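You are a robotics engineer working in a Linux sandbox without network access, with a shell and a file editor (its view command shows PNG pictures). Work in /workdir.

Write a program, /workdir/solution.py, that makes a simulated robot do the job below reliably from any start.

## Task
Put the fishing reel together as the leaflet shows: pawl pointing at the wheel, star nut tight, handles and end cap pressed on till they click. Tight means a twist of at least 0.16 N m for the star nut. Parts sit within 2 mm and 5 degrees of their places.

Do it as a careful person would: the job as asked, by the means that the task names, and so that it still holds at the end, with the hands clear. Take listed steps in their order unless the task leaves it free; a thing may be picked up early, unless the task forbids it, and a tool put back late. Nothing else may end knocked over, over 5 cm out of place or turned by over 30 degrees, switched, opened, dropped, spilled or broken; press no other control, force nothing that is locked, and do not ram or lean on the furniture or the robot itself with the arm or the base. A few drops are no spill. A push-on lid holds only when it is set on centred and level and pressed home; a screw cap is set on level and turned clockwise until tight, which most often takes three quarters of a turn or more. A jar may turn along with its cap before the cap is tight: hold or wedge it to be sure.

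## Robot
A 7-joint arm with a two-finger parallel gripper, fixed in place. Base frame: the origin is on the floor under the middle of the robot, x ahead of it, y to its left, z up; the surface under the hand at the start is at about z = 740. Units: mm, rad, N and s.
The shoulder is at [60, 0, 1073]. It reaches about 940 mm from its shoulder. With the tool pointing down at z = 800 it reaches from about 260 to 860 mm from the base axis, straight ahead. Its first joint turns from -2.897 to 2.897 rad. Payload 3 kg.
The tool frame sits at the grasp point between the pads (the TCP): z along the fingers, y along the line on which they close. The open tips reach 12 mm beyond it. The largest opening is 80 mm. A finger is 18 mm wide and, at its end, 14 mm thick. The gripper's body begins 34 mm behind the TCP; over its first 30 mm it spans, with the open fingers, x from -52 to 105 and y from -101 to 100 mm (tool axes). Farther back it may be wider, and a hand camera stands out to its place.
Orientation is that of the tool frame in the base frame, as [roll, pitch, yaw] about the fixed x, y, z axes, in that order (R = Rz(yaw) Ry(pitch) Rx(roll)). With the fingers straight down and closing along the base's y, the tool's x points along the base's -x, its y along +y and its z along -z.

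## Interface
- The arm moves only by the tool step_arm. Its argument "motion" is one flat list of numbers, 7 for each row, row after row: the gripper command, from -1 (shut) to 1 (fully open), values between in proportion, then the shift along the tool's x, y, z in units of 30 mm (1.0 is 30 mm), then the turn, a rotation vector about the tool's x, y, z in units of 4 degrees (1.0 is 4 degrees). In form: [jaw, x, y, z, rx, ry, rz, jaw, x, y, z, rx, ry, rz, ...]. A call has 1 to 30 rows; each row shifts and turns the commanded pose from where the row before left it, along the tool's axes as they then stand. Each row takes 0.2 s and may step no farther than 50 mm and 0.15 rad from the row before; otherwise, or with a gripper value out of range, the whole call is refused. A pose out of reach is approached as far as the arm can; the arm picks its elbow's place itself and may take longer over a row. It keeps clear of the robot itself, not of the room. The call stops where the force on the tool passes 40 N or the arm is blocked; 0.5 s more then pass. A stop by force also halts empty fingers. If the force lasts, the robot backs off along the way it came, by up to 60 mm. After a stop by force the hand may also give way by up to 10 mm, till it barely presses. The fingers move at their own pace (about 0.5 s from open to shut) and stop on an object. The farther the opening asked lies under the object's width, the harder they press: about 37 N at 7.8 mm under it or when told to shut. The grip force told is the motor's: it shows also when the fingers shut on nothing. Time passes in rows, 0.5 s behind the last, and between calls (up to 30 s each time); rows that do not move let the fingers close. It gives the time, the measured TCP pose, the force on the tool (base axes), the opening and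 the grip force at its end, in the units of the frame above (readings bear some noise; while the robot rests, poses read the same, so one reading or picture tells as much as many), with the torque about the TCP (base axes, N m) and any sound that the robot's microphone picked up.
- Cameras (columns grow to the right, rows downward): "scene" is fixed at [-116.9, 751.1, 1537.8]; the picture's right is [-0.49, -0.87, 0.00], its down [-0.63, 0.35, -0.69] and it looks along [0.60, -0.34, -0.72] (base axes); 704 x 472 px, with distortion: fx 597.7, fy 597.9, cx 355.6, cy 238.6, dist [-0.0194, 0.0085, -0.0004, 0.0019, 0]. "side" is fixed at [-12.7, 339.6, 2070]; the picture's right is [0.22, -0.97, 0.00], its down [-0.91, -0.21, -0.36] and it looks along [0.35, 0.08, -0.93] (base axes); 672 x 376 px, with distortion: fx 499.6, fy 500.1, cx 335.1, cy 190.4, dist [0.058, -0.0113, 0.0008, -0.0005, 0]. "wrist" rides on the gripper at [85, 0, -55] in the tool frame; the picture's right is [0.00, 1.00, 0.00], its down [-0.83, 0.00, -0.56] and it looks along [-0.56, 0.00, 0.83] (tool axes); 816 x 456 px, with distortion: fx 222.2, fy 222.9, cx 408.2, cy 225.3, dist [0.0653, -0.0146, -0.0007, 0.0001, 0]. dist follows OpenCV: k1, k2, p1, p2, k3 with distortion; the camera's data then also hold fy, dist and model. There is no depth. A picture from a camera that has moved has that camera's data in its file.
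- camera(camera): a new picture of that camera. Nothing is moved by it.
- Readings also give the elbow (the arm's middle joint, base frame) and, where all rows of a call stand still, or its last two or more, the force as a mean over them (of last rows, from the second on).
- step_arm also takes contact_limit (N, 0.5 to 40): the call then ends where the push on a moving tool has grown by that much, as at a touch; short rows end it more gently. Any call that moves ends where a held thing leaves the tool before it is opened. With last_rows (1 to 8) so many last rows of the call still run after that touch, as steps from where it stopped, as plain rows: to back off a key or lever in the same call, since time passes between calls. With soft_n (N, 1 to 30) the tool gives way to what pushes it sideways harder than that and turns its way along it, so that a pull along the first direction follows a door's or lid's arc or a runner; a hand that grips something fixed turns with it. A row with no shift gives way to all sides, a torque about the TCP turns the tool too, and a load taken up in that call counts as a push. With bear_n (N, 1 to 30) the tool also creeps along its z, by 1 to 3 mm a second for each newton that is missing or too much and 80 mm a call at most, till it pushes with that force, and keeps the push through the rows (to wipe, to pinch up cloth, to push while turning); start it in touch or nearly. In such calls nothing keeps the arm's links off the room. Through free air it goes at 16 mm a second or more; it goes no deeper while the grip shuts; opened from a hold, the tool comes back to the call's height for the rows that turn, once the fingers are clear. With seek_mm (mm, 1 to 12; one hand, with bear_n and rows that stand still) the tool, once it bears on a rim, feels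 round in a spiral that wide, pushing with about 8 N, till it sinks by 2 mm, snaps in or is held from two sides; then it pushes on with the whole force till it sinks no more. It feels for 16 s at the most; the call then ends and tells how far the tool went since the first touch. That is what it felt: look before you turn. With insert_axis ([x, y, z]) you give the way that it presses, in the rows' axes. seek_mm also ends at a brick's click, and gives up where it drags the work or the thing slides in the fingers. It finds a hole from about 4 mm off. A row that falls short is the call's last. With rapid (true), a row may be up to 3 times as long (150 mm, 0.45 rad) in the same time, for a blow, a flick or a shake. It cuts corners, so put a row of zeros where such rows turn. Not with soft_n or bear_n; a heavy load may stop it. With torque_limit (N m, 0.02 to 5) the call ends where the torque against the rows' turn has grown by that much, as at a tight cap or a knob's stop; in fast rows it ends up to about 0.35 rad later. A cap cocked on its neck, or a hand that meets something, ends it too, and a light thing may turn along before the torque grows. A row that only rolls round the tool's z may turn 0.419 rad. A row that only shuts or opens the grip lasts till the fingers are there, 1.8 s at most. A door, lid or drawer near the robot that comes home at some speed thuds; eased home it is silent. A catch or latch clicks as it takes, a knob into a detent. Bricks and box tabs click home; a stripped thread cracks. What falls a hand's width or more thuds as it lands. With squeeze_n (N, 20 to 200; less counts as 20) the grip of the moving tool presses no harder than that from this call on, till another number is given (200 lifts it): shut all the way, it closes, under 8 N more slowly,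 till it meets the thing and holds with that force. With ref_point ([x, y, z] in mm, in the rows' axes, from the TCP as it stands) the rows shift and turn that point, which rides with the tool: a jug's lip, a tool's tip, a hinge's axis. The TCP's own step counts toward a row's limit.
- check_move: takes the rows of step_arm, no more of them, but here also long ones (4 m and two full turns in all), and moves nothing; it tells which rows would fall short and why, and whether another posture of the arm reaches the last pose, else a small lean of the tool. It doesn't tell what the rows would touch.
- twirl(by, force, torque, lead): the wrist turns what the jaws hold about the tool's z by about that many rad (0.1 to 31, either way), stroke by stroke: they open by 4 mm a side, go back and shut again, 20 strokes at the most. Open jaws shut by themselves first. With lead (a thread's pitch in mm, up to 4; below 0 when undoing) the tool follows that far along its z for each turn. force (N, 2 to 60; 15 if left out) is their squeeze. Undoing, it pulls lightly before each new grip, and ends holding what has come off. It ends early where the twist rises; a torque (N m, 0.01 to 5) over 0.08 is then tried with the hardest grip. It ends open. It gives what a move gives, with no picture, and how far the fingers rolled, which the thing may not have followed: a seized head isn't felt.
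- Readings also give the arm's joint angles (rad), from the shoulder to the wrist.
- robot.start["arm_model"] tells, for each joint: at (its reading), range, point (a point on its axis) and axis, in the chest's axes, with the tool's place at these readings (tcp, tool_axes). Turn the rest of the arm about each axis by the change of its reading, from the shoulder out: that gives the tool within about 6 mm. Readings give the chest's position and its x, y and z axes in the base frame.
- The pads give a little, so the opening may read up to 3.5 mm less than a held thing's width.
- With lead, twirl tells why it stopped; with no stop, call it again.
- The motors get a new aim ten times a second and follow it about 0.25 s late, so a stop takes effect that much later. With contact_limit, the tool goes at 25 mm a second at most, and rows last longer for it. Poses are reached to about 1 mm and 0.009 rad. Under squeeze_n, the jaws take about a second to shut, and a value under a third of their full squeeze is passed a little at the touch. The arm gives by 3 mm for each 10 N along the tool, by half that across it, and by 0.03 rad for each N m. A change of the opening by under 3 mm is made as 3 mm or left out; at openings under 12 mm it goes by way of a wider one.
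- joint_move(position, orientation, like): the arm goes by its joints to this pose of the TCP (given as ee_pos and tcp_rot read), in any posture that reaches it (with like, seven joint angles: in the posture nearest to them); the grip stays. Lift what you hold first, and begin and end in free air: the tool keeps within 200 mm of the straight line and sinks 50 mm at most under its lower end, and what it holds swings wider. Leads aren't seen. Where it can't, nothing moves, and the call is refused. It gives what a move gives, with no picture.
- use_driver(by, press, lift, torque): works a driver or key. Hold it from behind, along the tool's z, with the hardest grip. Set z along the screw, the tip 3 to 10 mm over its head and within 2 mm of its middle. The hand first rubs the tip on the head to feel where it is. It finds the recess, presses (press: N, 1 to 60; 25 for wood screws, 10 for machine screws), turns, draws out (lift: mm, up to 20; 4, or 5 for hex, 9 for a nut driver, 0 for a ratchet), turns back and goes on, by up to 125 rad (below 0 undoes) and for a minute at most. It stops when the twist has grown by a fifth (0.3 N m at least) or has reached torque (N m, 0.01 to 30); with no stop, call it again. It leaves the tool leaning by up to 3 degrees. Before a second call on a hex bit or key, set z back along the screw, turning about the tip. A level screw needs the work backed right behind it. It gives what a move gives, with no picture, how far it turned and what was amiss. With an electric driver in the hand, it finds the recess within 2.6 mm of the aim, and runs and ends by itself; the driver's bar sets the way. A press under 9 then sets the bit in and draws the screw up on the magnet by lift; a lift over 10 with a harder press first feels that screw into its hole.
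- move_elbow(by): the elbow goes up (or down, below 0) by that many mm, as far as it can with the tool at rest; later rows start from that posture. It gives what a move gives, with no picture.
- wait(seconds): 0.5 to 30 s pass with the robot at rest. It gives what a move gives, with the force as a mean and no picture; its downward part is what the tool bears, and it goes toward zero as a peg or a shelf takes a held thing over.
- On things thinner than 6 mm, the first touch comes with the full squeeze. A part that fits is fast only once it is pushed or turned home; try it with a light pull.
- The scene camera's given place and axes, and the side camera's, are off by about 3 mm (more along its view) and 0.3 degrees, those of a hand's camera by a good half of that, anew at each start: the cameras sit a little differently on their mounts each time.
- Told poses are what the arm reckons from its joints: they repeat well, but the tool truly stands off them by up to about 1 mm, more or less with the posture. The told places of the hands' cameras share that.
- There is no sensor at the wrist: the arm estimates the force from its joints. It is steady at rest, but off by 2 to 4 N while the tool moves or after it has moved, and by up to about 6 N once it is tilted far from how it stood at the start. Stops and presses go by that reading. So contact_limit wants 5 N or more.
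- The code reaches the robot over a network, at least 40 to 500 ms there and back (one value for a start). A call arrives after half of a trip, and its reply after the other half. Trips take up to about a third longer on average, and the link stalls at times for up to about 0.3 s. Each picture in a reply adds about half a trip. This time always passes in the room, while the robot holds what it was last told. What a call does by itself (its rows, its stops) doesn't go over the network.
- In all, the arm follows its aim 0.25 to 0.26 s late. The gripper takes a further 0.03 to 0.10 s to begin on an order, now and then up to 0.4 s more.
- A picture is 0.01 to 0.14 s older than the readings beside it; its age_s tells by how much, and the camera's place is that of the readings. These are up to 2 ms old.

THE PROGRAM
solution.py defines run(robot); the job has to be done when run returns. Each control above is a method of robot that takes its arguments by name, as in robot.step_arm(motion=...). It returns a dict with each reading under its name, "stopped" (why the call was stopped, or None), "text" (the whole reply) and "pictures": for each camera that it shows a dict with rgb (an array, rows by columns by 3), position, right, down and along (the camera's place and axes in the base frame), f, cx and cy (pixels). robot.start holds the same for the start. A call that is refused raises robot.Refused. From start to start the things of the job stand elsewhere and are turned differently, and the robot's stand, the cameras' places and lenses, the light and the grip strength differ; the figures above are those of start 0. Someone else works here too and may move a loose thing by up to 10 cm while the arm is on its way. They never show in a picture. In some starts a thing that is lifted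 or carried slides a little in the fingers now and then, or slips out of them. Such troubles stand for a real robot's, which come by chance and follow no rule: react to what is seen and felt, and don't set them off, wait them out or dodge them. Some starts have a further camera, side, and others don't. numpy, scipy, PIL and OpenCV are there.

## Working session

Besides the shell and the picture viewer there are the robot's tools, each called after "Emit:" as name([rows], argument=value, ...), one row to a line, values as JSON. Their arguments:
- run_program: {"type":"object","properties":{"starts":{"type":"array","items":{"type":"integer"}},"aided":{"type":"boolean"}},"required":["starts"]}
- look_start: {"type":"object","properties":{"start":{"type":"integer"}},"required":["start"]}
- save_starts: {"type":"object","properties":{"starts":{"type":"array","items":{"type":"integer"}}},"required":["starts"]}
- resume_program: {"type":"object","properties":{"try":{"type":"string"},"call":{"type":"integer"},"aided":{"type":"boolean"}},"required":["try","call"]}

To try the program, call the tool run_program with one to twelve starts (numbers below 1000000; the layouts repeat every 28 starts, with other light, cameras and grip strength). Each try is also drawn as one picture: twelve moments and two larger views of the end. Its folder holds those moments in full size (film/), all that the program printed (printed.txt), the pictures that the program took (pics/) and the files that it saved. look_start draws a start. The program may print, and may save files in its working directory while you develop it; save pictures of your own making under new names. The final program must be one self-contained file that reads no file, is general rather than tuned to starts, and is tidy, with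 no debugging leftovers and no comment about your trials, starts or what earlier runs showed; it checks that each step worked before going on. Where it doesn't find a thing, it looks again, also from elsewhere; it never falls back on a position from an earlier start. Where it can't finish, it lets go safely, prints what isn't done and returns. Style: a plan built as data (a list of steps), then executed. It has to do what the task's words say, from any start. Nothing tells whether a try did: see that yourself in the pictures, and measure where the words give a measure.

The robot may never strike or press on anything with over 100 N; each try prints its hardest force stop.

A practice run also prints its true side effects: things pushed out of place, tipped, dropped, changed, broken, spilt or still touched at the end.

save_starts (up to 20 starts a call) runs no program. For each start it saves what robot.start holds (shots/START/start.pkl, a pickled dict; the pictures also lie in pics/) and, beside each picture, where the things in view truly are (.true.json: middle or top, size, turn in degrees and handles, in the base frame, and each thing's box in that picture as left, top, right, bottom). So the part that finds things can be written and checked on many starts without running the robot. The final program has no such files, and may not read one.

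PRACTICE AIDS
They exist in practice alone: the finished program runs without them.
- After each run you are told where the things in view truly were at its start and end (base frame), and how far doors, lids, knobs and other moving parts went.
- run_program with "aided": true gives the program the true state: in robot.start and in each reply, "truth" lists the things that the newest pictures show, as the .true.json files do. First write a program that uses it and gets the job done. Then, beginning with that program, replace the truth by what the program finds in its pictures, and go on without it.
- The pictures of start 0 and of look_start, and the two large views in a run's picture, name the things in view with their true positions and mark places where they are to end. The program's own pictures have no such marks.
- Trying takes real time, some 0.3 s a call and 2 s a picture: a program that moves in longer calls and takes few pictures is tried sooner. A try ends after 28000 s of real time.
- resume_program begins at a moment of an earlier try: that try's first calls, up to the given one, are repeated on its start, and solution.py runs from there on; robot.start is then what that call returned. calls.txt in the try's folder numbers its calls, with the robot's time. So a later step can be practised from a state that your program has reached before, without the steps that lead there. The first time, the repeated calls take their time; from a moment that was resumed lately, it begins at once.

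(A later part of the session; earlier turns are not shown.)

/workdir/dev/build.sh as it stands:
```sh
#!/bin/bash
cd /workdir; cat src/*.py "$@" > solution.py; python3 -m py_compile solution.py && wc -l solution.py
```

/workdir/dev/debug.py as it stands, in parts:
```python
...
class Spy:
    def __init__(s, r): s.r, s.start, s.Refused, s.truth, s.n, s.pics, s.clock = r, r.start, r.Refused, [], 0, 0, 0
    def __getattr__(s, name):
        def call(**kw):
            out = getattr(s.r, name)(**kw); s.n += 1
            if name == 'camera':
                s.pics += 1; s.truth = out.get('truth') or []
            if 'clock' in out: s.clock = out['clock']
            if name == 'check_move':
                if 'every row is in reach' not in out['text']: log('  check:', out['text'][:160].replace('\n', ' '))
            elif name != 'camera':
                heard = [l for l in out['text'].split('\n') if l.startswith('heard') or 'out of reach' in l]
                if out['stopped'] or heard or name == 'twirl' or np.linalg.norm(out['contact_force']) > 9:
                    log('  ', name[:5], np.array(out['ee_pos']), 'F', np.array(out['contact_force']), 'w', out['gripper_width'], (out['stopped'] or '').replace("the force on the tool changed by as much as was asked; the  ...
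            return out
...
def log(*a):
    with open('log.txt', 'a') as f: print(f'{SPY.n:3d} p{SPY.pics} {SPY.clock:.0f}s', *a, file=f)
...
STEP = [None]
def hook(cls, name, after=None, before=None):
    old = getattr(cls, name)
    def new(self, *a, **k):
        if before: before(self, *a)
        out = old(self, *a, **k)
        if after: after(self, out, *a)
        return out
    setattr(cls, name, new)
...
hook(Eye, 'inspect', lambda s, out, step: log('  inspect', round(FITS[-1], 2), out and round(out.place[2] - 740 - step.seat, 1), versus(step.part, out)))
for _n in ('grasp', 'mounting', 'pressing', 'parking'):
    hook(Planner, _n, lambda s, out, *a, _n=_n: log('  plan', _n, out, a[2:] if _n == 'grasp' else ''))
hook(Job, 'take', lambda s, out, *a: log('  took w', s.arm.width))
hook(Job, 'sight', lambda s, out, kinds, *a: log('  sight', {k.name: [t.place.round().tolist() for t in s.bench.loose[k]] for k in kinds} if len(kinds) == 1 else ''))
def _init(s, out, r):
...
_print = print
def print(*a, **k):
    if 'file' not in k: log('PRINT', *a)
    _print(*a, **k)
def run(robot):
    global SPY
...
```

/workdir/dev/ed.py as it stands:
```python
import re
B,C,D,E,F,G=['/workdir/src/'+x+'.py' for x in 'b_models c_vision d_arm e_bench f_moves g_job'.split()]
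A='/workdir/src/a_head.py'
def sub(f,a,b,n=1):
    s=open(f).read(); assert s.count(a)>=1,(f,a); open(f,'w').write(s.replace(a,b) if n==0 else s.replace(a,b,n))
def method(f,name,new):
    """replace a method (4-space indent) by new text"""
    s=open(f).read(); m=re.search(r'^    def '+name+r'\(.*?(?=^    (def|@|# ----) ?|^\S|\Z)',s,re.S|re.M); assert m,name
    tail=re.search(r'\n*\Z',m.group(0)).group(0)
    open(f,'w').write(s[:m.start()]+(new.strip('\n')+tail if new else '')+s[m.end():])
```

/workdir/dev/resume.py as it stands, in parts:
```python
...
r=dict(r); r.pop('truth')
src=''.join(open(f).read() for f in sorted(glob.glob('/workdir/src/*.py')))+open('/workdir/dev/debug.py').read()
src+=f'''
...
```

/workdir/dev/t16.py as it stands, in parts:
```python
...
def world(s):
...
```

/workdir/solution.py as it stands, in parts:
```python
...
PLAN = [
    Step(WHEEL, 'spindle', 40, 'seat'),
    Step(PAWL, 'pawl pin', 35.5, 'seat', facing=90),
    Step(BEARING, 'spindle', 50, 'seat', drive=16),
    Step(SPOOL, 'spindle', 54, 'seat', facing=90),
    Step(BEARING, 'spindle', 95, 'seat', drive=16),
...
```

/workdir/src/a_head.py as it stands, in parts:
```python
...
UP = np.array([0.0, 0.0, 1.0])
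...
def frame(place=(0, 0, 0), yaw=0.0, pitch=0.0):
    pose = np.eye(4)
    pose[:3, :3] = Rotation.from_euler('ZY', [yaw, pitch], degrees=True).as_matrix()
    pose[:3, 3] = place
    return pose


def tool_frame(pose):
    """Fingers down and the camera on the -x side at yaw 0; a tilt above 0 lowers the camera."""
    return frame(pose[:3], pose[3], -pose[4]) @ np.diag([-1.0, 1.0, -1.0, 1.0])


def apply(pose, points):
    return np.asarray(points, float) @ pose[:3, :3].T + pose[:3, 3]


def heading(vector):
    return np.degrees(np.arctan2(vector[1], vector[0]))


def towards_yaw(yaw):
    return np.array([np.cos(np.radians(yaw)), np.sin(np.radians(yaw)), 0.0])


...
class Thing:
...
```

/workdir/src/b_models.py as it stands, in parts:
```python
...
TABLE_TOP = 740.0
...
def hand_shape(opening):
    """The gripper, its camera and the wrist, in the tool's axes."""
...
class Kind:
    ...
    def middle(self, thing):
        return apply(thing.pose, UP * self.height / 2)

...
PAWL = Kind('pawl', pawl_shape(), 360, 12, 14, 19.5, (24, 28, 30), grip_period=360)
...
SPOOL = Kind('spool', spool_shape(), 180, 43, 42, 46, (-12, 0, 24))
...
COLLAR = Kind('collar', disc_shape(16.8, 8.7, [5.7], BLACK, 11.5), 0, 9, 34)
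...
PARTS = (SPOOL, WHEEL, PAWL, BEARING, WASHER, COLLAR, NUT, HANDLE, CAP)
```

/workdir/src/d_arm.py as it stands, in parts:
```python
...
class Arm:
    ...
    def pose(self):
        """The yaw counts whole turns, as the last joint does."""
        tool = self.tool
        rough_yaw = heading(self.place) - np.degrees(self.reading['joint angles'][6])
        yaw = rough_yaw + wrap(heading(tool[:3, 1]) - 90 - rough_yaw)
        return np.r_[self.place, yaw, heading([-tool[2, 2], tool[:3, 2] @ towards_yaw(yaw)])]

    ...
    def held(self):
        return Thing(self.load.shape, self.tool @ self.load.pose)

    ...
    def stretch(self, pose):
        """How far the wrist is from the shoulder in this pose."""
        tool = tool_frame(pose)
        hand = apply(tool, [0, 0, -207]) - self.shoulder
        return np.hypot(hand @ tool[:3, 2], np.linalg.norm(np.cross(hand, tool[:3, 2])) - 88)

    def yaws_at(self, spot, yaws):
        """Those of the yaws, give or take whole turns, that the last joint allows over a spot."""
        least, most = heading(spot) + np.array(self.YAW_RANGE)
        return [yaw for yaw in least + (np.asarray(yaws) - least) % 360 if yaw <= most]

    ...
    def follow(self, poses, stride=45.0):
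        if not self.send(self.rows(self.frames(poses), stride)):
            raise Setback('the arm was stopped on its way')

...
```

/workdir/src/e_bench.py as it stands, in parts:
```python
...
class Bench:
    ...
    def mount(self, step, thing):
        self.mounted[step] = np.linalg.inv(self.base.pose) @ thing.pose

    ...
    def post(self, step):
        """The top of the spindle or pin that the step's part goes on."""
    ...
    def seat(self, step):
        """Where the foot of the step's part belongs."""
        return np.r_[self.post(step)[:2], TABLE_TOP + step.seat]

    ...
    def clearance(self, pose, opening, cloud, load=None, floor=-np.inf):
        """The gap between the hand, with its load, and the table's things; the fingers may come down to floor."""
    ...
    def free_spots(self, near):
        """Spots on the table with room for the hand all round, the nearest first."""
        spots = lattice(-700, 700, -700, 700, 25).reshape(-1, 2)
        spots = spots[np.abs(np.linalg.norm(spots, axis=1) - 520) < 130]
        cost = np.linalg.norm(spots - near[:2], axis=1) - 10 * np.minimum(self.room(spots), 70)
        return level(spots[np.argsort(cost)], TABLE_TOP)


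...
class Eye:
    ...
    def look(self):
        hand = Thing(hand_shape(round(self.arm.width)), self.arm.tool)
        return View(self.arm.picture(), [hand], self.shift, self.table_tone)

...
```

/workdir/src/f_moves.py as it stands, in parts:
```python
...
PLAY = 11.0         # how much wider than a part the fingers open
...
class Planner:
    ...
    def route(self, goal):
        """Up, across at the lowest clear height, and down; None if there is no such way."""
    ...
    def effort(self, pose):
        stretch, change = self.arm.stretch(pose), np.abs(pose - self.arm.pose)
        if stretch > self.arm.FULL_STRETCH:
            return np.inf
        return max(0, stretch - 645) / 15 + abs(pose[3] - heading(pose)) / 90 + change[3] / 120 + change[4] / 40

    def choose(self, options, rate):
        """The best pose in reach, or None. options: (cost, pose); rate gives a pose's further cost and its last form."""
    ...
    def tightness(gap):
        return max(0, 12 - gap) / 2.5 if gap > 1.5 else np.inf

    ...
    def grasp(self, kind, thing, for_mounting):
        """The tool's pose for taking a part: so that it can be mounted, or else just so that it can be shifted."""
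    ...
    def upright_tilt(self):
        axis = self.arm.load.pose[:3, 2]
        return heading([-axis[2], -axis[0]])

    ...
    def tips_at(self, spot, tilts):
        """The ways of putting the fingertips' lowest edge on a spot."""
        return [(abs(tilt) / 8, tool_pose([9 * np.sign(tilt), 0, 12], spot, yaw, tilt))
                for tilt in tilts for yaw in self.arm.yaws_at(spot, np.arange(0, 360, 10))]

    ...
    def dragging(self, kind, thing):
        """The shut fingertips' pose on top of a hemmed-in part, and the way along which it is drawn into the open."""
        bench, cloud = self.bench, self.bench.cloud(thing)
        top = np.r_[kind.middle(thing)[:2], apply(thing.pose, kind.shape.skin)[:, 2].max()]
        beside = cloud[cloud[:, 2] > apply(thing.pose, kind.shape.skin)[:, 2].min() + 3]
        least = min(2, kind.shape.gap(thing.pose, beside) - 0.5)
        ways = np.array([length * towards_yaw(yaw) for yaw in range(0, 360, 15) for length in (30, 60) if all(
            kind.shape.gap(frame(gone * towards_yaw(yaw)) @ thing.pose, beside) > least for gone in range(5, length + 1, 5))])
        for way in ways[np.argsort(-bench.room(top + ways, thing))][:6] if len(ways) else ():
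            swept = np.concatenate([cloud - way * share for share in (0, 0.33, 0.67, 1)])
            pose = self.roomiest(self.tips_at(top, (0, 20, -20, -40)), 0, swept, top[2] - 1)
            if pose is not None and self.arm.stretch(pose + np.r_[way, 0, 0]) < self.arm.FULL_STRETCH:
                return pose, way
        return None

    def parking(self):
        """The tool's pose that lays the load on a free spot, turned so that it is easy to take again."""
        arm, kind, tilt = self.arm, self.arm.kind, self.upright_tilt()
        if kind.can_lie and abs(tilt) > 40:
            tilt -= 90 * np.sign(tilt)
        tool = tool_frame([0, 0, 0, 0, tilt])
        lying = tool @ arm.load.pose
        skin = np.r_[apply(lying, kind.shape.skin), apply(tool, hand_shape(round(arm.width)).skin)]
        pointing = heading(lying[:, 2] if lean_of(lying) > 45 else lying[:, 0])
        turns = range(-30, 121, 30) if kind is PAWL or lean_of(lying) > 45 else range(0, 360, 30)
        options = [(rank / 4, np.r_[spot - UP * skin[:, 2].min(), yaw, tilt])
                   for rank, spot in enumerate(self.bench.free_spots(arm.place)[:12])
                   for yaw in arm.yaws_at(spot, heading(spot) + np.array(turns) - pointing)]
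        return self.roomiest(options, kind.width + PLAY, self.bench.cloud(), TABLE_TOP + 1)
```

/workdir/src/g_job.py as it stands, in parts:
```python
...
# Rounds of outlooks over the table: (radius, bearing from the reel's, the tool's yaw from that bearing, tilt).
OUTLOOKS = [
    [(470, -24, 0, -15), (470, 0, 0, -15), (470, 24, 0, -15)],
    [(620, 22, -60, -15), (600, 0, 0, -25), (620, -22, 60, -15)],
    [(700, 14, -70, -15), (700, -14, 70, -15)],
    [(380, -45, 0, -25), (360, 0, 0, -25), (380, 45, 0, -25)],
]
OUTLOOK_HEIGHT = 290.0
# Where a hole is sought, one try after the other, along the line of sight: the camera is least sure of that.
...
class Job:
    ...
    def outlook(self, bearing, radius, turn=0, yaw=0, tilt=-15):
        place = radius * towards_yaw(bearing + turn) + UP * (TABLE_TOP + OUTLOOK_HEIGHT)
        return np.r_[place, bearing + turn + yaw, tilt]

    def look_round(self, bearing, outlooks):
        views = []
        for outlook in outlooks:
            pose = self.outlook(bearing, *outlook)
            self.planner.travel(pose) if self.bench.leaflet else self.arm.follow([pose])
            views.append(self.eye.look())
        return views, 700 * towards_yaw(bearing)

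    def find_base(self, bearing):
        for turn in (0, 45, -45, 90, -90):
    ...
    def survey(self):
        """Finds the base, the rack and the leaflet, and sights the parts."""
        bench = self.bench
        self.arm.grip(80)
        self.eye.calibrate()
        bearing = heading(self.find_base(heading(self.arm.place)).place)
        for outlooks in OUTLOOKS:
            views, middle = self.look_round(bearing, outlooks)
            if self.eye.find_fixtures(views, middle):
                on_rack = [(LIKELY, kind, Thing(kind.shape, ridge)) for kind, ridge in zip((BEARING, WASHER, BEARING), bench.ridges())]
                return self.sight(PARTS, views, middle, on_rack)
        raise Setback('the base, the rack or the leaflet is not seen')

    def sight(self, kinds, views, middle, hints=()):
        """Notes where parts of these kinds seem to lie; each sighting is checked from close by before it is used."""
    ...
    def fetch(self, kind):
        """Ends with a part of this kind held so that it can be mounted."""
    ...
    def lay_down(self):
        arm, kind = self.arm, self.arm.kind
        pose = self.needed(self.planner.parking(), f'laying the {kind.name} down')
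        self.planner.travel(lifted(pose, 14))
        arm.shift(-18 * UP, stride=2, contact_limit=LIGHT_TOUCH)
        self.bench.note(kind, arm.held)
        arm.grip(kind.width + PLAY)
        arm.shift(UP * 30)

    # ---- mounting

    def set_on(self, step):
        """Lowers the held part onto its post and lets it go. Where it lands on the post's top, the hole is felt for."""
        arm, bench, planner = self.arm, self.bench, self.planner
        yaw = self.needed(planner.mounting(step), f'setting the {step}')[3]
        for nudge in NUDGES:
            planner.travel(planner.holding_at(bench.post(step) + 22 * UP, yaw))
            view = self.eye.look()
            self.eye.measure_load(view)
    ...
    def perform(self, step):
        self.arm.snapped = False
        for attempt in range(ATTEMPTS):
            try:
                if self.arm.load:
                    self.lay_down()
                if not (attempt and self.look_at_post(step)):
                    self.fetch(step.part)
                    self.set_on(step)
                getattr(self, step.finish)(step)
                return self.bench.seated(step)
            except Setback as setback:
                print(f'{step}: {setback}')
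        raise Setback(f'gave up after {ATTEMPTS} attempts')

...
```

```bash
cd /workdir && python3 - <<'EOF'
exec(open('/workdir/dev/ed.py').read())
sub(F,"self.tips_at(top, (0, 20, -20, -40))","self.tips_at(top, range(-35, 22, 7))")
method(F,'parking','''
    def parking(self):
        """The tool's pose that lays the load on a free spot, turned so that it is easy to take again."""
        arm, bench, kind, cloud = self.arm, self.bench, self.arm.kind, self.bench.cloud()
        tilt = self.upright_tilt()
        on_side = kind.can_lie and abs(tilt) > 40
        tilt = np.clip(tilt - 90 * np.sign(tilt) * on_side, -45, 30)
        tool = tool_frame([0, 0, 0, 0, tilt])
        laid = tool @ arm.load.pose
        depth = -min(apply(laid, kind.shape.skin)[:, 2].min(), apply(tool, hand_shape(round(arm.width)).skin)[:, 2].min())
        pointing = heading(laid[:, 2] if on_side else laid[:, 0])

        def rate(pose):
            poses = [pose]
            if on_side or kind is PAWL:
                poses = [np.r_[pose[:3], yaw, kind.tilts[1] - 90 * on_side] for yaw in arm.yaws_at(pose, [pose[3] + pointing])]
                if not poses:
                    return np.inf, pose
            gap = min(bench.clearance(each, kind.width + PLAY, cloud, floor=TABLE_TOP + 1) for each in (pose, *poses))
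            return self.tightness(gap - 10) + self.effort(poses[0]), pose
        return self.choose([(rank / 4, np.r_[spot + UP * depth, yaw, tilt]) for rank, spot in enumerate(bench.free_spots(arm.place)[:30:2])
                            for yaw in arm.yaws_at(spot, range(0, 360, 30))], rate)
''')
sub(F,'''            poses = [pose]
            if on_side or kind is PAWL:
                poses = [np.r_[pose[:3], yaw, kind.tilts[1] - 90 * on_side] for yaw in arm.yaws_at(pose, [pose[3] + pointing])]
                if not poses:
                    return np.inf, pose
            gap = min(bench.clearance(each, kind.width + PLAY, cloud, floor=TABLE_TOP + 1) for each in (pose, *poses))
            return self.tightness(gap - 10) + self.effort(poses[0]), pose
''','''            again = np.r_[pose[:3], pose[3] + pointing, kind.tilts[1] - 90 * on_side] if on_side or kind is PAWL else pose
            if not arm.yaws_at(pose, again[3] + np.array([0]) ) or not arm.yaws_at(pose, [again[3] + 8]) or not arm.yaws_at(pose, [again[3] - 8]):
                return np.inf, pose
            gap = min(bench.clearance(each, kind.width + PLAY, cloud, floor=TABLE_TOP + 1) for each in (pose, again))
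            return self.tightness(gap) + max(0, arm.stretch(again) - 640) / 5, pose
''')
sub(F,"if not arm.yaws_at(pose, again[3] + np.array([0]) ) or not arm.yaws_at(pose, [again[3] + 8]) or not arm.yaws_at(pose, [again[3] - 8]):","if len(arm.yaws_at(pose, [again[3] - 10, again[3] + 10])) < 2:")
EOF
(python3 dev/t16.py "range(0,14)" > /tmp/a.txt 2>&1 &  python3 dev/t16.py "range(14,28)" > /tmp/b.txt 2>&1; wait); cat /tmp/a.txt /tmp/b.txt | grep -v "^[0-9]*  (" | cut -c1-250
```

```text
2 paw RESTAGE t28 g14 s477|was t-2 g40 s696 (5s)
3 paw RESTAGE t28 g18 s446|han RESTAGE t-35 g18 s394 (6s)
4 nut t20 g22 s695 (4s)
5 han RESTAGE t-35 g18 s319 (6s)
6 was t23 g13 s688|han RESTAGE t-35 g18 s361 (5s)
8 han t-26 g2 s640 (4s)
10 paw RESTAGE t28 g12 s583|bea t28 g22 s684|bea t8 g11 s692 (6s)
12 was t-23 g27 s689|col DRAG [124.  77.] view True None RESTAGE FAIL [124.  77.] (10s)
15 spo RESTAGE t0 g40 s502|han t-26 g27 s695 (5s)
16 paw DRAG [-111.   51.] view True (array([40.,  0.]), array([-60.,   0.,   0.])) RESTAGE t28 g13 s446|bea t22 g12 s684 (5s)
17 han RESTAGE t-35 g18 s596|han RESTAGE t-35 g18 s441 (8s)
19 paw RESTAGE t28 g13 s485 (5s)
20 col t20 g12 s692 (4s)
21 bea t28 g22 s684|bea t8 g11 s692 (4s)
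22 han RESTAGE t-35 g18 s303 (4s)
23 whe DRAG [ 92. 106.] view True (array([0., 0.]), array([16., 58.,  0.])) t8 g14 s649 (8s)
25 paw RESTAGE t28 g18 s395|han RESTAGE t-35 g18 s331 (6s)
26 was RESTAGE t-19 g34 s587|han RESTAGE t-35 g17 s571 (6s)
click wheel on the spindle [645.  200.  753.5  18.    0. ] [700. -30. 849.   0.   0.]
    press [700.9  -32.48 804.77 -70.   -47.  ]
pawl on the pawl pin [503.67  74.07 759.5  -69.    26.  ] [700.  -71.7 795.   90.   26. ]
    press [700.   -69.39 802.32  90.    28.  ]
bearing on the spindle [740. 240. 769.  30.   0.] [700. -30. 849.   0.  -0.]
    press [700.9  -32.48 812.77 -70.   -47.  ]
spool on the spindle [ 747. -220.  786.  -17.   -0.] [700. -30. 849.  15.  -0.]
    press [700. -30. 849.   0.   0.]
bearing on the spindle [740. 140. 769.  30.   0.] [700. -30. 849.   0.  -0.]
    press [700. -30. 855.   0.   0.]
washer on the spindle [740. 190. 765.  15.   0.] [700. -30. 853.   0.  -0.]
    press [700. -30. 859.   0.   0.]
collar on the spindle [437.  178.  753.5  23.    0. ] [700.  -30.  860.5   0.    0. ]
    press [700. -30. 868.   0.   0.]
star nut on the spindle [646.  119.  753.5 -60.    0. ] [700.  -30.  869.5 -10.    0. ]
    press [700. -30. 881. -10.   0.]
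handle on the right pin [ 567.84 -230.55  757.58   12.    -33.5 ] [696.08 -88.87 846.66  50.    55.  ]
    press [700.  -84.2 867.    0.    0. ]
handle on the left pin [ 475.05 -250.03  757.64  150.    -35.  ] [696.31  28.6  846.5  -50.    55.  ]
    press [700.   24.2 867.    0.    0. ]
end cap on the spindle [574.  -88.  754.5  23.    0. ] [700.  -30.  885.5  10.    0. ]
    press [700. -30. 901.   0.   0.]
27 han RESTAGE t-35 g18 s353 (6s)
```

```bash
cd /workdir && cat > dev/t20.py <<'EOF'
src=open('/workdir/dev/t16.py').read().split('for s in eval')[0]; exec(src)
j=world(12); b=j.bench
for step in PLAN[:6]:
    b.loose[step.part].pop(0); b.mounted[step]=np.eye(4); b.mount(step,Thing(step.part.shape,frame(b.seat(step),b.base.yaw+(step.facing or 0))))
th=b.loose[COLLAR][0]; top=th.place+9*UP; cloud=b.cloud(th); j.arm.opening=0
R=[(b.clearance(p,0,cloud,floor=top[2]-1),j.arm.stretch(p),p[3],p[4]) for c,p in j.planner.tips_at(top,range(-35,22,7))]
for r in sorted(R,reverse=True)[:8]: print(np.round(r,1))
print(); 
for r in sorted([r for r in R if r[1]<700],reverse=True)[:5]: print(np.round(r,1))
EOF
python3 dev/t20.py
```

```text
[  5.5 733.9   0.  -14. ]
[  4.9 732.3 -10.  -14. ]
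[  4.4 734.2  10.  -14. ]
[  2.7 733.2  20.  -14. ]
[  2.3 729.4 -20.  -14. ]
[  0.7 706.8   0.   -7. ]
[  0.  706.2 -10.   -7. ]
[ -0.2 706.9  10.   -7. ]

[ -0.8 654.  180.  -14. ]
[ -3.1 655.3 170.  -14. ]
[ -3.6 636.6 200.  -21. ]
[ -4.2 653.7 190.  -14. ]
[ -4.9 654.5 200.  -14. ]
```

```bash
cd /workdir && python3 - <<'EOF'
exec(open('/workdir/dev/ed.py').read())
method(F,'effort','''
    def strain(self, pose):
        """The cost of an arm that is nearly stretched out or much folded."""
        stretch = self.arm.stretch(pose)
        return np.inf if stretch > self.arm.FULL_STRETCH else max(0, stretch - 645) / 15 + max(0, 440 - stretch) / 25

    def effort(self, pose):
        change = np.abs(pose - self.arm.pose)
        return self.strain(pose) + abs(pose[3] - heading(pose)) / 90 + change[3] / 120 + change[4] / 40
''')
sub(F,"max(0, arm.stretch(again) - 640) / 5, pose","2 * self.strain(again), pose")
sub(G,'''    # ---- mounting
''','''    def make_room(self, step):
        """Shifts the parts that the step's part would shut in once it is mounted."""
        bench = self.bench
        seated = Thing(step.part.shape, frame(bench.seat(step), bench.base.yaw + step.facing))
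        for kind in dict.fromkeys(later.part for later in PLAN[PLAN.index(step) + 1:]):
            for thing in [thing for thing in bench.loose[kind] if np.linalg.norm(thing.place - bench.base.place) < 200]:
                bench.mount(step, seated)
                shut_in = self.planner.grasp(kind, thing, True) is None and self.planner.grasp(kind, thing, False) is None
                del bench.mounted[step]
                if shut_in:
                    bench.loose[kind].sort(key=lambda other: other is not thing)
                    self.fetch(kind)
                    self.lay_down()

    # ---- mounting
''')
sub(G,'''                    self.fetch(step.part)
''','''                    if step.part is SPOOL:
                        self.make_room(step)
                    self.fetch(step.part)
''')
sub(G,'''    [(700, 14, -70, -15), (700, -14, 70, -15)],
''','''    BEHIND,
''')
sub(G,'''OUTLOOKS = [''','''BEHIND = [(740, 15, -75, -15), (740, -15, 75, -15)]
OUTLOOKS = [''')
sub(G,"                return self.sight(PARTS, views, middle, on_rack)","                return self.sight(PARTS, views + self.look_round(bearing, BEHIND)[0], middle, on_rack)")
sub(G,"        for outlooks in OUTLOOKS:\n            views, middle","        for outlooks in OUTLOOKS[:3]:\n            views, middle")
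s=open(G).read(); s=s.replace("    BEHIND,\n    [(380, -45, 0, -25), (360, 0, 0, -25), (380, 45, 0, -25)],\n","    [(380, -45, 0, -25), (360, 0, 0, -25), (380, 45, 0, -25)],\n    BEHIND,\n"); open(G,'w').write(s)
EOF
cat > dev/t20.py <<'EOF'
src=open('/workdir/dev/t16.py').read().split('for s in eval')[0]; exec(src)
for s in range(28):
    j=world(s); b=j.bench; j.arm.opening=80; o=[]
    for ol in BEHIND+OUTLOOKS[1]:
        p=j.outlook(heading(b.base.place),*ol); r=j.planner.route(p); o.append((int(j.arm.stretch(p)),int(b.clearance(p,80,b.cloud())),r is not None))
    if s<3 or not all(x[2] for x in o): print(s,o)
EOF
python3 dev/t20.py
```

```text
0 [(657, 40, True), (641, 40, True), (562, 40, True), (596, 40, True), (537, 40, True)]
1 [(637, 40, True), (630, 40, True), (540, 40, True), (580, 40, True), (529, 40, True)]
2 [(651, 40, True), (637, 40, True), (556, 40, True), (590, 40, True), (533, 40, True)]
```

```bash
cd /workdir && python3 - <<'EOF'
exec(open('/workdir/dev/ed.py').read())
method(G,'look_round','''
    def look_round(self, bearing, outlooks):
        views = []
        for outlook in outlooks:
            pose = self.outlook(bearing, *outlook)
            self.arm.follow(self.planner.route(pose) or [self.arm.pose] if self.bench.leaflet else [pose])
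            views.append(self.eye.look())
        return views, 700 * towards_yaw(bearing)
''')
X='/workdir/dev/debug.py'
sub(X,"s.truth = out.get('truth') or []","s.truth = out.get('truth') or []; s.seen += [t for t in s.truth if not any(t['centre'] == u['centre'] for u in s.seen)]")
sub(X,"s.r, s.start, s.Refused,","s.seen = []; s.r, s.start, s.Refused,")
sub(X,"if len(kinds) == 1 else ''))","if len(kinds) == 1 else {k.name[-6:]: [int(min([np.hypot(*(k.middle(t) - u['centre'])[:2]) for u in SPY.seen if u['name'].endswith(k.name[-3:])], default=-1)) for t in s.bench.loose[k]] for k in kinds}))")
sub(X,"('grasp', 'mounting', 'pressing', 'parking')","('grasp', 'mounting', 'pressing', 'parking', 'dragging', 'viewing')")
sub(X,"hook(Job, 'take'","hook(Job, 'press', lambda s, out, *a: log('  pressed', round(out, 1)))\nhook(Arm, 'seek', None, lambda s: log('  seek from', s.held.place - JOB.bench.post(PLAN[STEP[0]])))\nhook(Arm, 'grip', None, lambda s, w: s.load and log('  release', s.held.place - JOB.bench.post(PLAN[STEP[0]])))\nhook(Job, 'take'")
sub(X,"'TOUCH')[:150]","'TOUCH').split(';')[0][:110]")
sub(X,"    _print(*a, **k)\n","    if 'file' in k or len(PRINTS) < 6 or a[0].startswith(('Not done', 'The reel')): _print(*a, **k)\n    if 'file' not in k: PRINTS.append(a)\nPRINTS = []\n")
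EOF
dev/build.sh dev/debug.py
```

```text
1585 solution.py
```

Emit:
run_program(starts=[27,5,16,23], aided=true)

```text
start 27: the program ran to its end; ended at 679 s after 346 calls; force stops 0; side effects: none; picture: runs/024_start27/film.png
truly, at the start (base frame, mm): toothed click wheel middle [645.0, 200.0, 745.0], turned 18.0 degrees; ball bearing middle [740.0, 240.0, 759.0], turned -90.0 degrees; wooden spool middle [747.0, -220.0, 763.0], turned 58.0 degrees; ball bearing middle [740.0, 140.0, 759.0], turned -90.0 degrees; leather drag washer middle [740.0, 190.0, 757.0], turned -90.0 degrees; black drag collar middle [437.0, 178.0, 744.0], turned 38.0 degrees; red pawl middle [506.0, 68.0, 746.0], turned 111.0 degrees; star nut middle [646.0, 119.0, 746.0], turned 0.0 degrees; brass end cap middle [574.0, -88.0, 749.0], turned -52.0 degrees; cream handle middle [561.0, -232.0, 751.0], turned 12.0 degrees; cream handle middle [493.0, -254.0, 751.0], turned -177.0 degrees
truly, at the end (base frame, mm): toothed click wheel middle [700.0, -30.0, 785.0], turned -14.0 degrees; ball bearing middle [701.0, -30.0, 839.0], turned -121.0 degrees; wooden spool middle [700.0, -30.0, 817.0], turned 89.0 degrees; ball bearing middle [700.0, -30.0, 794.0], turned -105.0 degrees; leather drag washer middle [700.0, -30.0, 845.0], turned -106.0 degrees; black drag collar middle [700.0, -30.0, 851.0], turned 23.0 degrees; red pawl middle [700.0, -65.0, 782.0], turned -91.0 degrees; star nut middle [700.0, -30.0, 863.0], turned 51.0 degrees; brass end cap middle [574.0, -88.0, 749.0], turned -52.0 degrees; cream handle middle [699.0, -84.0, 840.0], turned -150.0 degrees; cream handle middle [701.0, 24.0, 840.0], turned 91.0 degrees
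handle on the left pin: the part is not on its post
handle on the left pin: the part has not clicked home
handle on the left pin: the part has not clicked home
handle on the left pin: the part has not clicked home
handle on the left pin: the part has not clicked home
handle on the left pin: the part has not clicked home
Not done: handle on the left pin, end cap on the spindle
clock 679.1 real 671 cpu 65

start 5: the program ran to its end; ended at 935 s after 451 calls; force stops 1, the hardest at 46 N; side effects: none; picture: runs/024_start5/film.png
truly, at the start (base frame, mm): toothed click wheel middle [712.0, 249.0, 745.0], turned -58.0 degrees; ball bearing middle [790.0, 390.0, 759.0], turned -90.0 degrees; wooden spool middle [783.0, -123.0, 763.0], turned -175.0 degrees; ball bearing middle [790.0, 290.0, 759.0], turned -90.0 degrees; leather drag washer middle [790.0, 340.0, 757.0], turned -90.0 degrees; black drag collar middle [610.0, 175.0, 744.0], turned 147.0 degrees; red pawl middle [577.0, 258.0, 746.0], turned -164.0 degrees; star nut middle [617.0, 316.0, 746.0], turned -18.0 degrees; brass end cap middle [583.0, -6.0, 749.0], turned 164.0 degrees; cream handle middle [627.0, -19.0, 751.0], turned -106.0 degrees; cream handle middle [479.0, -52.0, 751.0], turned -136.0 degrees
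truly, at the end (base frame, mm): toothed click wheel middle [750.0, 121.0, 785.0], turned -123.0 degrees; ball bearing middle [750.0, 119.0, 839.0], turned -119.0 degrees; wooden spool middle [750.0, 120.0, 818.0], turned -115.0 degrees; ball bearing middle [750.0, 120.0, 794.0], turned -90.0 degrees; leather drag washer middle [750.0, 120.0, 845.0], turned -103.0 degrees; black drag collar middle [749.0, 120.0, 852.0], turned -25.0 degrees; red pawl middle [750.0, 85.0, 782.0], turned -89.0 degrees; star nut middle [750.0, 120.0, 863.0], turned -49.0 degrees; brass end cap middle [583.0, -6.0, 749.0], turned 164.0 degrees; cream handle middle [727.0, 71.0, 840.0], turned 164.0 degrees; cream handle middle [702.0, 102.0, 839.0], turned 152.0 degrees
handle on the right pin: the part is not on its post
handle on the right pin: the arm was stopped on its way
handle on the right pin: the part is not on its post
handle on the right pin: no pose for setting the handle on the right pin is in reach
handle on the right pin: the part is not on its post
handle on the right pin: no pose for freeing the handle is in reach
Not done: handle on the right pin, handle on the left pin, end cap on the spindle
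clock 935.3 real 894 cpu 99

start 16: the program ran to its end; ended at 22 s after 9 calls; force stops 0; side effects: none; picture: runs/024_start16/film.png
truly, at the start (base frame, mm): toothed click wheel middle [392.0, 452.0, 745.0], turned 148.0 degrees; ball bearing middle [429.0, 688.0, 758.0], turned -46.0 degrees; wooden spool middle [781.0, 274.0, 763.0], turned 63.0 degrees; ball bearing middle [495.0, 622.0, 759.0], turned -45.0 degrees; leather drag washer middle [463.0, 660.0, 757.0], turned -46.0 degrees; black drag collar middle [385.0, 598.0, 744.0], turned -163.0 degrees; red pawl middle [475.0, 425.0, 746.0], turned 114.0 degrees; star nut middle [295.0, 429.0, 746.0], turned 59.0 degrees; brass end cap middle [646.0, 240.0, 749.0], turned -43.0 degrees; cream handle middle [666.0, 180.0, 751.0], turned -59.0 degrees; cream handle middle [547.0, 152.0, 751.0], turned 107.0 degrees
truly, at the end (base frame, mm): toothed click wheel middle [392.0, 452.0, 745.0], turned 148.0 degrees; ball bearing middle [429.0, 688.0, 758.0], turned -46.0 degrees; wooden spool middle [781.0, 274.0, 763.0], turned 63.0 degrees; ball bearing middle [495.0, 622.0, 759.0], turned -45.0 degrees; leather drag washer middle [463.0, 660.0, 757.0], turned -46.0 degrees; black drag collar middle [385.0, 598.0, 744.0], turned -163.0 degrees; red pawl middle [475.0, 425.0, 746.0], turned 114.0 degrees; star nut middle [295.0, 429.0, 746.0], turned 59.0 degrees; brass end cap middle [646.0, 240.0, 749.0], turned -43.0 degrees; cream handle middle [666.0, 180.0, 751.0], turned -59.0 degrees; cream handle middle [547.0, 152.0, 751.0], turned 107.0 degrees
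Stopped: the arm was stopped on its way
Not done: click wheel on the spindle, pawl on the pawl pin, bearing on the spindle, spool on the spindle, bearing on the spindle, washer on the spindle, collar on the spindle, star nut on the spindle, handle on the right pin, handle on the left pin, end cap on the spindle
clock 21.5 real 18 cpu 7

start 23: the program ran to its end; ended at 1042 s after 501 calls; force stops 3, the hardest at 58 N; side effects: none; picture: runs/024_start23/film.png
truly, at the start (base frame, mm): toothed click wheel middle [792.0, 26.0, 745.0], turned -129.0 degrees; ball bearing middle [740.0, 190.0, 759.0], turned -90.0 degrees; wooden spool middle [698.0, -315.0, 763.0], turned -63.0 degrees; ball bearing middle [740.0, 90.0, 759.0], turned -90.0 degrees; leather drag washer middle [740.0, 140.0, 757.0], turned -90.0 degrees; black drag collar middle [571.0, -102.0, 744.0], turned 75.0 degrees; red pawl middle [604.0, 94.0, 746.0], turned 111.0 degrees; star nut middle [643.0, 194.0, 746.0], turned 24.0 degrees; brass end cap middle [561.0, -262.0, 749.0], turned -123.0 degrees; cream handle middle [499.0, -288.0, 751.0], turned 7.0 degrees; cream handle middle [556.0, -443.0, 751.0], turned 12.0 degrees
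truly, at the end (base frame, mm): toothed click wheel middle [700.0, -80.0, 785.0], turned -120.0 degrees; ball bearing middle [700.0, -80.0, 839.0], turned -137.0 degrees; wooden spool middle [701.0, -80.0, 818.0], turned -140.0 degrees; ball bearing middle [700.0, -80.0, 794.0], turned -109.0 degrees; leather drag washer middle [700.0, -79.0, 845.0], turned -97.0 degrees; black drag collar middle [700.0, -80.0, 852.0], turned 56.0 degrees; red pawl middle [701.0, -115.0, 782.0], turned -90.0 degrees; star nut middle [700.0, -80.0, 863.0], turned 1.0 degrees; brass end cap middle [561.0, -262.0, 749.0], turned -123.0 degrees; cream handle middle [650.0, -91.0, 840.0], turned 96.0 degrees; cream handle middle [500.0, -178.0, 755.0], turned -155.0 degrees
handle on the right pin: the part is not on its post
handle on the right pin: the part is not on its post
handle on the right pin: the arm was stopped on its way
handle on the right pin: the arm was stopped on its way
handle on the right pin: the part is not on its post
handle on the right pin: no pose for setting the handle on the right pin is in reach
Not done: handle on the right pin, handle on the left pin, end cap on the spindle
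clock 1042.4 real 1281 cpu 99
```

```bash
cd /workdir && cat runs/024_start16/log.txt | cut -c1-200; grep -v "plan \|load prior\|took" runs/024_start27/log.txt | sed 's/stopped in row//; s/step_ //' | cut -c1-150 | head -150
```

```text
  9 p4 22s    step_ [ -22.5  179.3 1028.6] F [ 1.6 -1.2  3.9] w 80.0  ["out of reach, approached as far as the arm can: row 11 (row 11: the arm would meet the robot's body; short by 22.0 mm and 0.052 
  9 p4 22s PRINT Stopped: the arm was stopped on its way
  9 p4 22s PRINT Not done: click wheel on the spindle, pawl on the pawl pin, bearing on the spindle, spool on the spindle, bearing on the spindle, washer on the spindle, collar on the spindle, star nu
 14 p7 24s   sight {'spool': [1], ' wheel': [0], 'pawl': [7], 'earing': [2, 1], 'washer': [0], 'collar': [0], 'ar nut': [1], 'handle': [1, 1, 471], 'n
 14 p7 24s survey base [698.9 -29.7 740. ] -0.0 leaflet [165.7  16.7   0. ] {'spool': 1, ' wheel': 1, 'pawl': 1, 'earing': 2, 'washer': 1, 'collar': 1
 14 p7 24s STEP 0 click wheel on the spindle
 17 p8 44s   measure click wheel 0.39 [644.3 198.6 745. ] lean 0 ERR [-0.7 -1.4  0. ] tilt 0
 17 p8 44s   measure click wheel 0.38 [644.6 198.8 745. ] lean 0 ERR [-0.4 -1.2  0. ] tilt 0
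 17 p8 44s   measure click wheel 0.11 [748.   46.8 773. ] lean 0 ERR [ 103.  -153.2   28. ] tilt 0
 26 p9 54s   load [0.11, 0.52] [-2.9 -0.  14.2] [700.4 -30.5 905.5] lean 0 ERR [ 1.4 -0.5 -0.5] tilt 0
 26 p9 54s   base True [699.4 -30.2 740. ] 0.0 []
 30 p9 61s    [698.1 -29.8 880.1] F [ 0.   0.2 -0.3] w 35.4  6: TOUCH  
 30 p9 61s   release [  1.7   0.3 -14.1]
 33 p10 64s   base True [699.4 -30.3 740. ] 0.1 []
 33 p10 64s   inspect 0.56 -0.6 [699.3 -29.7 784.4] lean 1 ERR [-0.7  0.3 -0.6] tilt 0
 33 p10 64s STEP 1 pawl on the pawl pin
 36 p11 68s   measure pawl 0.83 [505.9  68.6 746. ] lean 0 ERR [-0.1  0.6 -0. ] tilt 0 dyaw -0.2 yaw -69
 44 p12 81s   load [0.83, 0.67] [ 8.1  0.  17.4] [699.5 -64.5 813.6] lean 0 ERR [-0.5  0.5 -0.4] tilt 0 dyaw 0.4 yaw 89
 44 p12 81s   base True [700. -30. 740.] -0.1 []
 49 p12 89s    [700.3 -71.8 795.2] F [-1.1  1.2  2.8] w 13.3  3: TOUCH  
 49 p12 89s   release [ 0.3  0.4 -9.5]
 52 p13 91s   base True [700.  -30.4 740. ] -0.1 []
 52 p13 91s   inspect 0.76 -0.1 [700.3 -65.5 781.4] lean 1 ERR [ 0.3 -0.5 -0.6] tilt 0 dyaw 0.9 yaw 89
 52 p13 91s STEP 2 bearing on the spindle
 55 p14 97s   measure bearing 0.89 [739.4 139.6 759. ] lean 0 ERR [-0.6 -0.4 -0. ] tilt 0
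 63 p15 106s   load [0.42, 0.86] [-0.2  0.1 14.5] [700.4 -30.2 905.2] lean 0 ERR [-0.6 -0.2  0.2] tilt 0
 63 p15 106s   base True [699.1 -30.1 740. ] 0.1 []
 66 p15 112s    [699.5 -30.1 892. ] F [-0.5 -0.3  1.2] w 24.4  12: TOUCH  
 66 p15 112s   seek from [ 0.7  0.1 -2.5]
 67 p15 119s    [698.7 -29.7 890.2] F [1.5 0.7 0.5] w 24.4  3: it sank and bears again, or is held from two sides  
 67 p15 119s   release [-0.   0.4 -4.3]
 70 p16 121s   base True [699.  -29.8 740. ] 0.2 []
 70 p16 121s   inspect 0.91 85.5 [699.  -29.7 879.5] lean 1 ERR [-1.   0.3 -0.5] tilt 1
 73 p16 128s    [700.2 -29.6 856. ] F [-1.1 -0.5 17. ] w 15.4   
 74 p16 129s   pressed 7.0
 78 p16 141s    [701.1 -34.8 823.2] F [-6.2  0.4 21.5] w 15.7   
 79 p16 142s    [701.1 -35.1 820.7] F [-6.   0.5 21.1] w 15.7   
 80 p16 142s    [701.2 -34.9 818.2] F [-5.6 -0.7 20.1] w 15.7   
 81 p16 143s    [701.2 -35.  816.9] F [-6.1 -0.7 20.4] w 15.7   
 82 p16 144s    [701.2 -34.7 814.3] F [-5.4 -1.2 20.9] w 15.7   
 83 p16 145s    [701.  -34.8 812.6] F [-5.2 -0.9 19.9] w 15.7   
 84 p16 146s    [701.  -34.8 812.6] F [-7.3 -0.9 25.1] w 15.7   
 85 p16 147s    [702.3 -35.8 812.3] F [-5.3 -1.6 28.4] w 16.2   
 86 p16 148s    [703.6 -34.5 812.5] F [-2.9  1.  32.6] w 15.4   
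 87 p16 148s    [704.1 -34.8 812.3] F [-2.   0.6 36.5] w 15.4   
 88 p16 150s   pressed -0.5
 88 p16 150s STEP 3 spool on the spindle
 93 p17 156s   measure spool 0.89 [ 746.6 -220.   763.5] lean 0 ERR [-0.4  0.   0.5] tilt 0 dyaw 0.1 yaw 58
102 p18 167s   load [0.89, 0.67] [-0.6 -0.3 45.7] [700.3 -28.8 925.1] lean 0 ERR [0.3 0.2 0.1] tilt 0 dyaw 0.2 yaw 90
102 p18 167s   base True [699.1 -29.9 740. ] 0.1 []
105 p18 178s   release [ -0.2   0.  -74.6]
108 p19 180s   base True [699.2 -30.2 740. ] 0.1 []
108 p19 180s   inspect 0.77 0.4 [700.3 -30.1 817.9] lean 0 ERR [-0.7 -0.1 -0.1] tilt 0 dyaw -0.2 yaw 90
108 p19 180s STEP 4 bearing on the spindle
111 p20 187s   measure bearing 0.87 [739.3 239.3 759. ] lean 0 ERR [-0.7 -0.7 -0. ] tilt 0
120 p21 197s   load [0.38, 0.84] [-1.4  0.4 14.3] [699.5 -29.7 906.6] lean 1 ERR [-0.5  0.3 -0.4] tilt 0
120 p21 197s   base True [699. -30. 740.] 0.1 [np.float64(90.0)]
125 p21 204s    [697.9 -30.5 892.6] F [-0.2  1.7  1.5] w 24.9  11: TOUCH  
125 p21 204s   seek from [ 0.4 -0.1 -1.7]
126 p21 209s    [697.8 -30.5 892.1] F [-2.2  1.2  2.1] w 24.9  3: it sank and bears again, or is held from two sides  
129 p22 212s   load [0.83, 0.84] [-1.5 -0.  14.3] [698.8 -30.8 905.2] lean 0 ERR [-0.2  0.2  0.2] tilt 0
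129 p22 212s   base True [699.1 -30.2 740. ] 0.1 [np.float64(90.0)]
133 p22 218s    [701.2 -30.2 894.2] F [-1.2  0.7  2.1] w 24.9  10: TOUCH  
133 p22 218s   seek from [ 3.7 -0.  -0.1]
134 p22 228s    [698.  -30.7 890.4] F [-1.3 -1.   1.3] w 24.9  3: it sank and bears again, or is held from two sides  
134 p22 228s   release [ 0.6 -0.5 -3.9]
137 p23 230s   base True [698.9 -30.  740. ] 0.1 [np.float64(90.0)]
137 p23 230s   inspect 0.91 41.6 [699.  -30.6 880.6] lean 0 ERR [-1.   0.4  0.6] tilt 0
144 p23 240s    [700.1 -30.1 865.3] F [-5.3  0.6 22.9] w 14.8   
145 p23 241s    [700.3 -30.  862.6] F [-4.8  2.  22.6] w 14.8   
146 p23 242s    [700.1 -29.9 861.2] F [-4.7  2.2 21.8] w 14.8   
147 p23 243s    [700.1 -29.8 858.5] F [-4.4  2.5 21.6] w 14.8   
148 p23 243s    [700.  -29.9 857.1] F [-4.7  2.  21.4] w 14.8   
149 p23 244s    [700.2 -29.8 855.1] F [-4.4  1.3 21.8] w 14.8   
150 p23 245s    [700.2 -29.9 854. ] F [-5.1  0.2 23.5] w 14.8   
151 p23 246s    [700.2 -29.9 854. ] F [-6.7  0.1 27.3] w 14.8   
152 p23 247s    [700.2 -29.9 853.9] F [-8.4  0.1 31.5] w 14.8   
153 p23 248s   pressed -1.1
153 p23 248s STEP 5 washer on the spindle
156 p24 252s   measure washer 0.91 [739.8 189.7 757. ] lean 0 ERR [-0.2 -0.3 -0. ] tilt 0
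164 p25 261s   load [0.27, 0.67] [-1.7  0.2  9.4] [698.9 -30.  904.1] lean 0 ERR [0.9 0.  0.1] tilt 0
164 p25 261s   base True [698.8 -30.2 740. ] -0.0 [np.float64(90.1)]
167 p25 267s    [698.3 -30.1 887.5] F [1.4 1.7 0.2] w 28.4  11: TOUCH  
167 p25 267s   seek from [ 1.3  0.2 -1.9]
168 p25 272s    [698.6 -30.  851.4] F [-0.6  1.3  2.4] w 28.4  3: it sank and bears again, or is held from two sides  
168 p25 272s   release [  1.5   0.4 -38. ]
171 p26 274s   base True [699.1 -30.  740. ] 0.1 [np.float64(89.9)]
171 p26 274s   inspect 0.61 -0.4 [699.1 -29.6 844.6] lean 1 ERR [-0.9  0.4  0.6] tilt 0
171 p26 274s STEP 6 collar on the spindle
174 p27 279s   measure collar 0.89 [436.5 177.9 744.5] lean 0 ERR [-0.5 -0.1  0.5] tilt 0
182 p28 289s   load [0.89, 0.71] [-0.9  0.4 13.9] [700.8 -29.1 906. ] lean 1 ERR [-0.2 -0.1 -0. ] tilt 1
182 p28 289s   base True [699.  -29.9 740. ] 0.1 [np.float64(90.0)]
185 p28 297s   release [  0.5   0.4 -34.2]
188 p29 299s   base True [698.9 -30.2 740. ] 0.1 [np.float64(90.1)]
188 p29 299s   inspect 0.77 -0.9 [698.9 -30.3 850.6] lean 1 ERR [-1.1 -0.3  0.6] tilt 0
188 p29 299s STEP 7 star nut on the spindle
191 p30 304s   measure star nut 0.94 [646.5 119.7 746.5] lean 0 ERR [0.5 0.7 0.5] tilt 0 dyaw 0.0 yaw -0
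199 p31 314s   load [0.94, 0.84] [ 0.3  0.1 13.2] [699.9 -30.9 908. ] lean 0 ERR [-0.1  0.1  0. ] tilt 0 dyaw -0.2 yaw -10
199 p31 314s   base True [698.9 -29.8 740. ] 0.1 [np.float64(89.8)]
201 p31 319s    [699.6 -29.7 891.6] F [0.  0.3 1. ] w 42.9  12: TOUCH  
201 p31 319s   seek from [ 0.5  0.3 -1.6]
202 p31 325s    [700.2 -29.9 878.5] F [-0.5  0.6  2.4] w 42.9  3: it sank and bears again, or is held from two sides  
202 p31 325s   release [  1.1   0.1 -14.7]
205 p32 327s   base True [699.2 -30.4 740. ] 0.1 [np.float64(89.9)]
205 p32 327s   inspect 0.81 9.3 [699.7 -29.9 871.8] lean 1 ERR [-0.3  0.1 -0.2] tilt 0 dyaw -0.5 yaw -9
212 p32 388s    twirl [700.2 -30.1 875.3] F [-0.6  2.1  0.8] w 65.0   12.566
213 p32 441s    twirl [699.5 -30.  871.7] F [0.3 2.2 0.7] w 65.2   12.566
214 p32 503s    twirl [699.6 -29.9 868.6] F [0.2 1.4 0.8] w 65.0 the twist at the wrist rose to the torque asked for  11.903
216 p33 504s   base True [699.  -30.3 740. ] 0.1 [np.float64(89.8)]
216 p33 504s   inspect 0.82 0.2 [699.4 -30.  862.7] lean 1 ERR [-0.6  0.  -0.3] tilt 0 dyaw -0.6 yaw -9
216 p33 504s STEP 8 handle on the right pin
219 p34 509s   measure handle 0.75 [ 560.  -232.2  751.3] lean 90 ERR [-1.  -0.2  0.3] tilt 88 dyaw 0
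227 p34 521s    [ 524.8 -349.6  754.2] F [0.2 0.5 2.5] w 21.2  10: TOUCH  
227 p34 521s   release [-155.7 -276.7  -89. ]
232 p35 530s   measure handle 0.59 [ 530.6 -359.3  751.3] lean 90 ERR [ 0.6 -1.3  0.3] tilt 86 dyaw 81
241 p36 542s   load [0.38, 0.54] [15.2 -0.3 17.6] [701.3 -86.  878. ] lean 0 ERR [-0.7 -1.  -1. ] tilt 5
241 p36 542s   base True [699.7 -30.8 740. ] -0.1 [np.float64(88.3)]
244 p36 549s    [696.2 -89.9 847. ] F [-1.8  1.   4.3] w 21.2  5: TOUCH  
244 p36 549s   release [  0.1  -0.7 -16.1]
247 p37 551s   base True [699.7 -30.7 740. ] -0.2 [np.float64(80.9)]
247 p37 551s   inspect 0.28 None None
250 p38 556s   base True [698.2 -30.1 740. ] 0.1 [np.float64(89.1)]
250 p38 556s   inspect 0.71 1.4 [699.8 -84.  840.9] lean 2 ERR [-1.2 -0.  -0.1] tilt 0
255 p38 561s    [700.3 -84.4 867.7] F [-3.   1.1  9.4] w 0.0   
256 p38 562s    [700.4 -84.4 867.1] F [-1.7  1.1 11.6] w 0.0   
257 p38 563s    [701.1 -84.8 866.4] F [-2.8  0.2 13.4] w 0.0   
258 p38 564s    [701.1 -85.7 865.3] F [-3.6 -1.  16.6] w 0.0  ['heard: snap'] 
259 p38 565s   pressed -1.7
260 p39 565s   base True [699.1 -30.  740. ] 0.1 [np.float64(90.3)]
260 p39 565s   inspect 0.75 -2.8 [701.5 -85.2 836.7] lean 2 ERR [-0.5 -0.2 -1.3] tilt 2
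260 p39 565s STEP 9 handle on the left pin
263 p40 569s   measure handle 0.63 [ 492.1 -253.5  751.3] lean 90 ERR [-0.9  0.5  0.3] tilt 88 dyaw 0
271 p41 581s   load [0.63, 0.48] [13.6 -0.2 19.8] [701.5  23.7 877.7] lean 0 ERR [ 1.5 -1.3 -0.3] tilt 2
271 p41 581s   base True [699.9 -30.8 740. ] 0.5 [np.float64(90.3)]
274 p41 588s    [695.5  30.1 847.3] F [0.1 1.3 2.8] w 21.2  6: TOUCH  
274 p41 588s   release [ -0.2  -0.2 -15.8]
277 p42 590s   base True [700.2 -29.9 740. ] 0.2 [np.float64(134.7)]
277 p42 590s   inspect 0.35 None None
280 p43 594s   base True [699.9 -29.8 740. ] 0.0 [np.float64(117.0)]
280 p43 594s   inspect 0.17 None None
280 p43 594s PRINT handle on the left pin: the part is not on its post
283 p44 597s   base True [700.1 -29.7 740. ] 0.1 [np.float64(33.1)]
283 p44 597s   inspect 0.26 None None
284 p45 597s   measure handle 0.0 None
290 p48 608s   sight {'handle': [[698.0, 27.0, 826.0], [956.0, 200.0, 751.0]]}
293 p49 617s   measure handle 0.52 [701.3  22.3 838.2] lean 0 ERR [ 1.3 -2.7 -2.8] tilt 0
301 p50 626s   load [0.39, 0.66] [12.7  0.3 15.4] [747.6   2.  880.6] lean 1 ERR [ 0.6 -1.  -0.4] tilt 0
301 p50 626s   base True [700.3 -31.3 740. ] 0.0 [np.float64(91.9)]
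308 p50 637s    [699.7  22.6 844.5] F [-0.1  1.   2.6] w 22.3  5: TOUCH  
308 p50 637s   release [  0.8   0.2 -15.9]
311 p51 639s   base True [700.5 -29.8 740. ] 0.1 [np.float64(99.0)]
311 p51 639s   inspect 0.33 17.7 [693.1  23.5 857.2] lean 1 ERR [-6.9 -1.5 16.2] tilt 0
320 p51 653s    [693.7  23.6 867.5] F [-1.   2.3 11.6] w 0.0   
```

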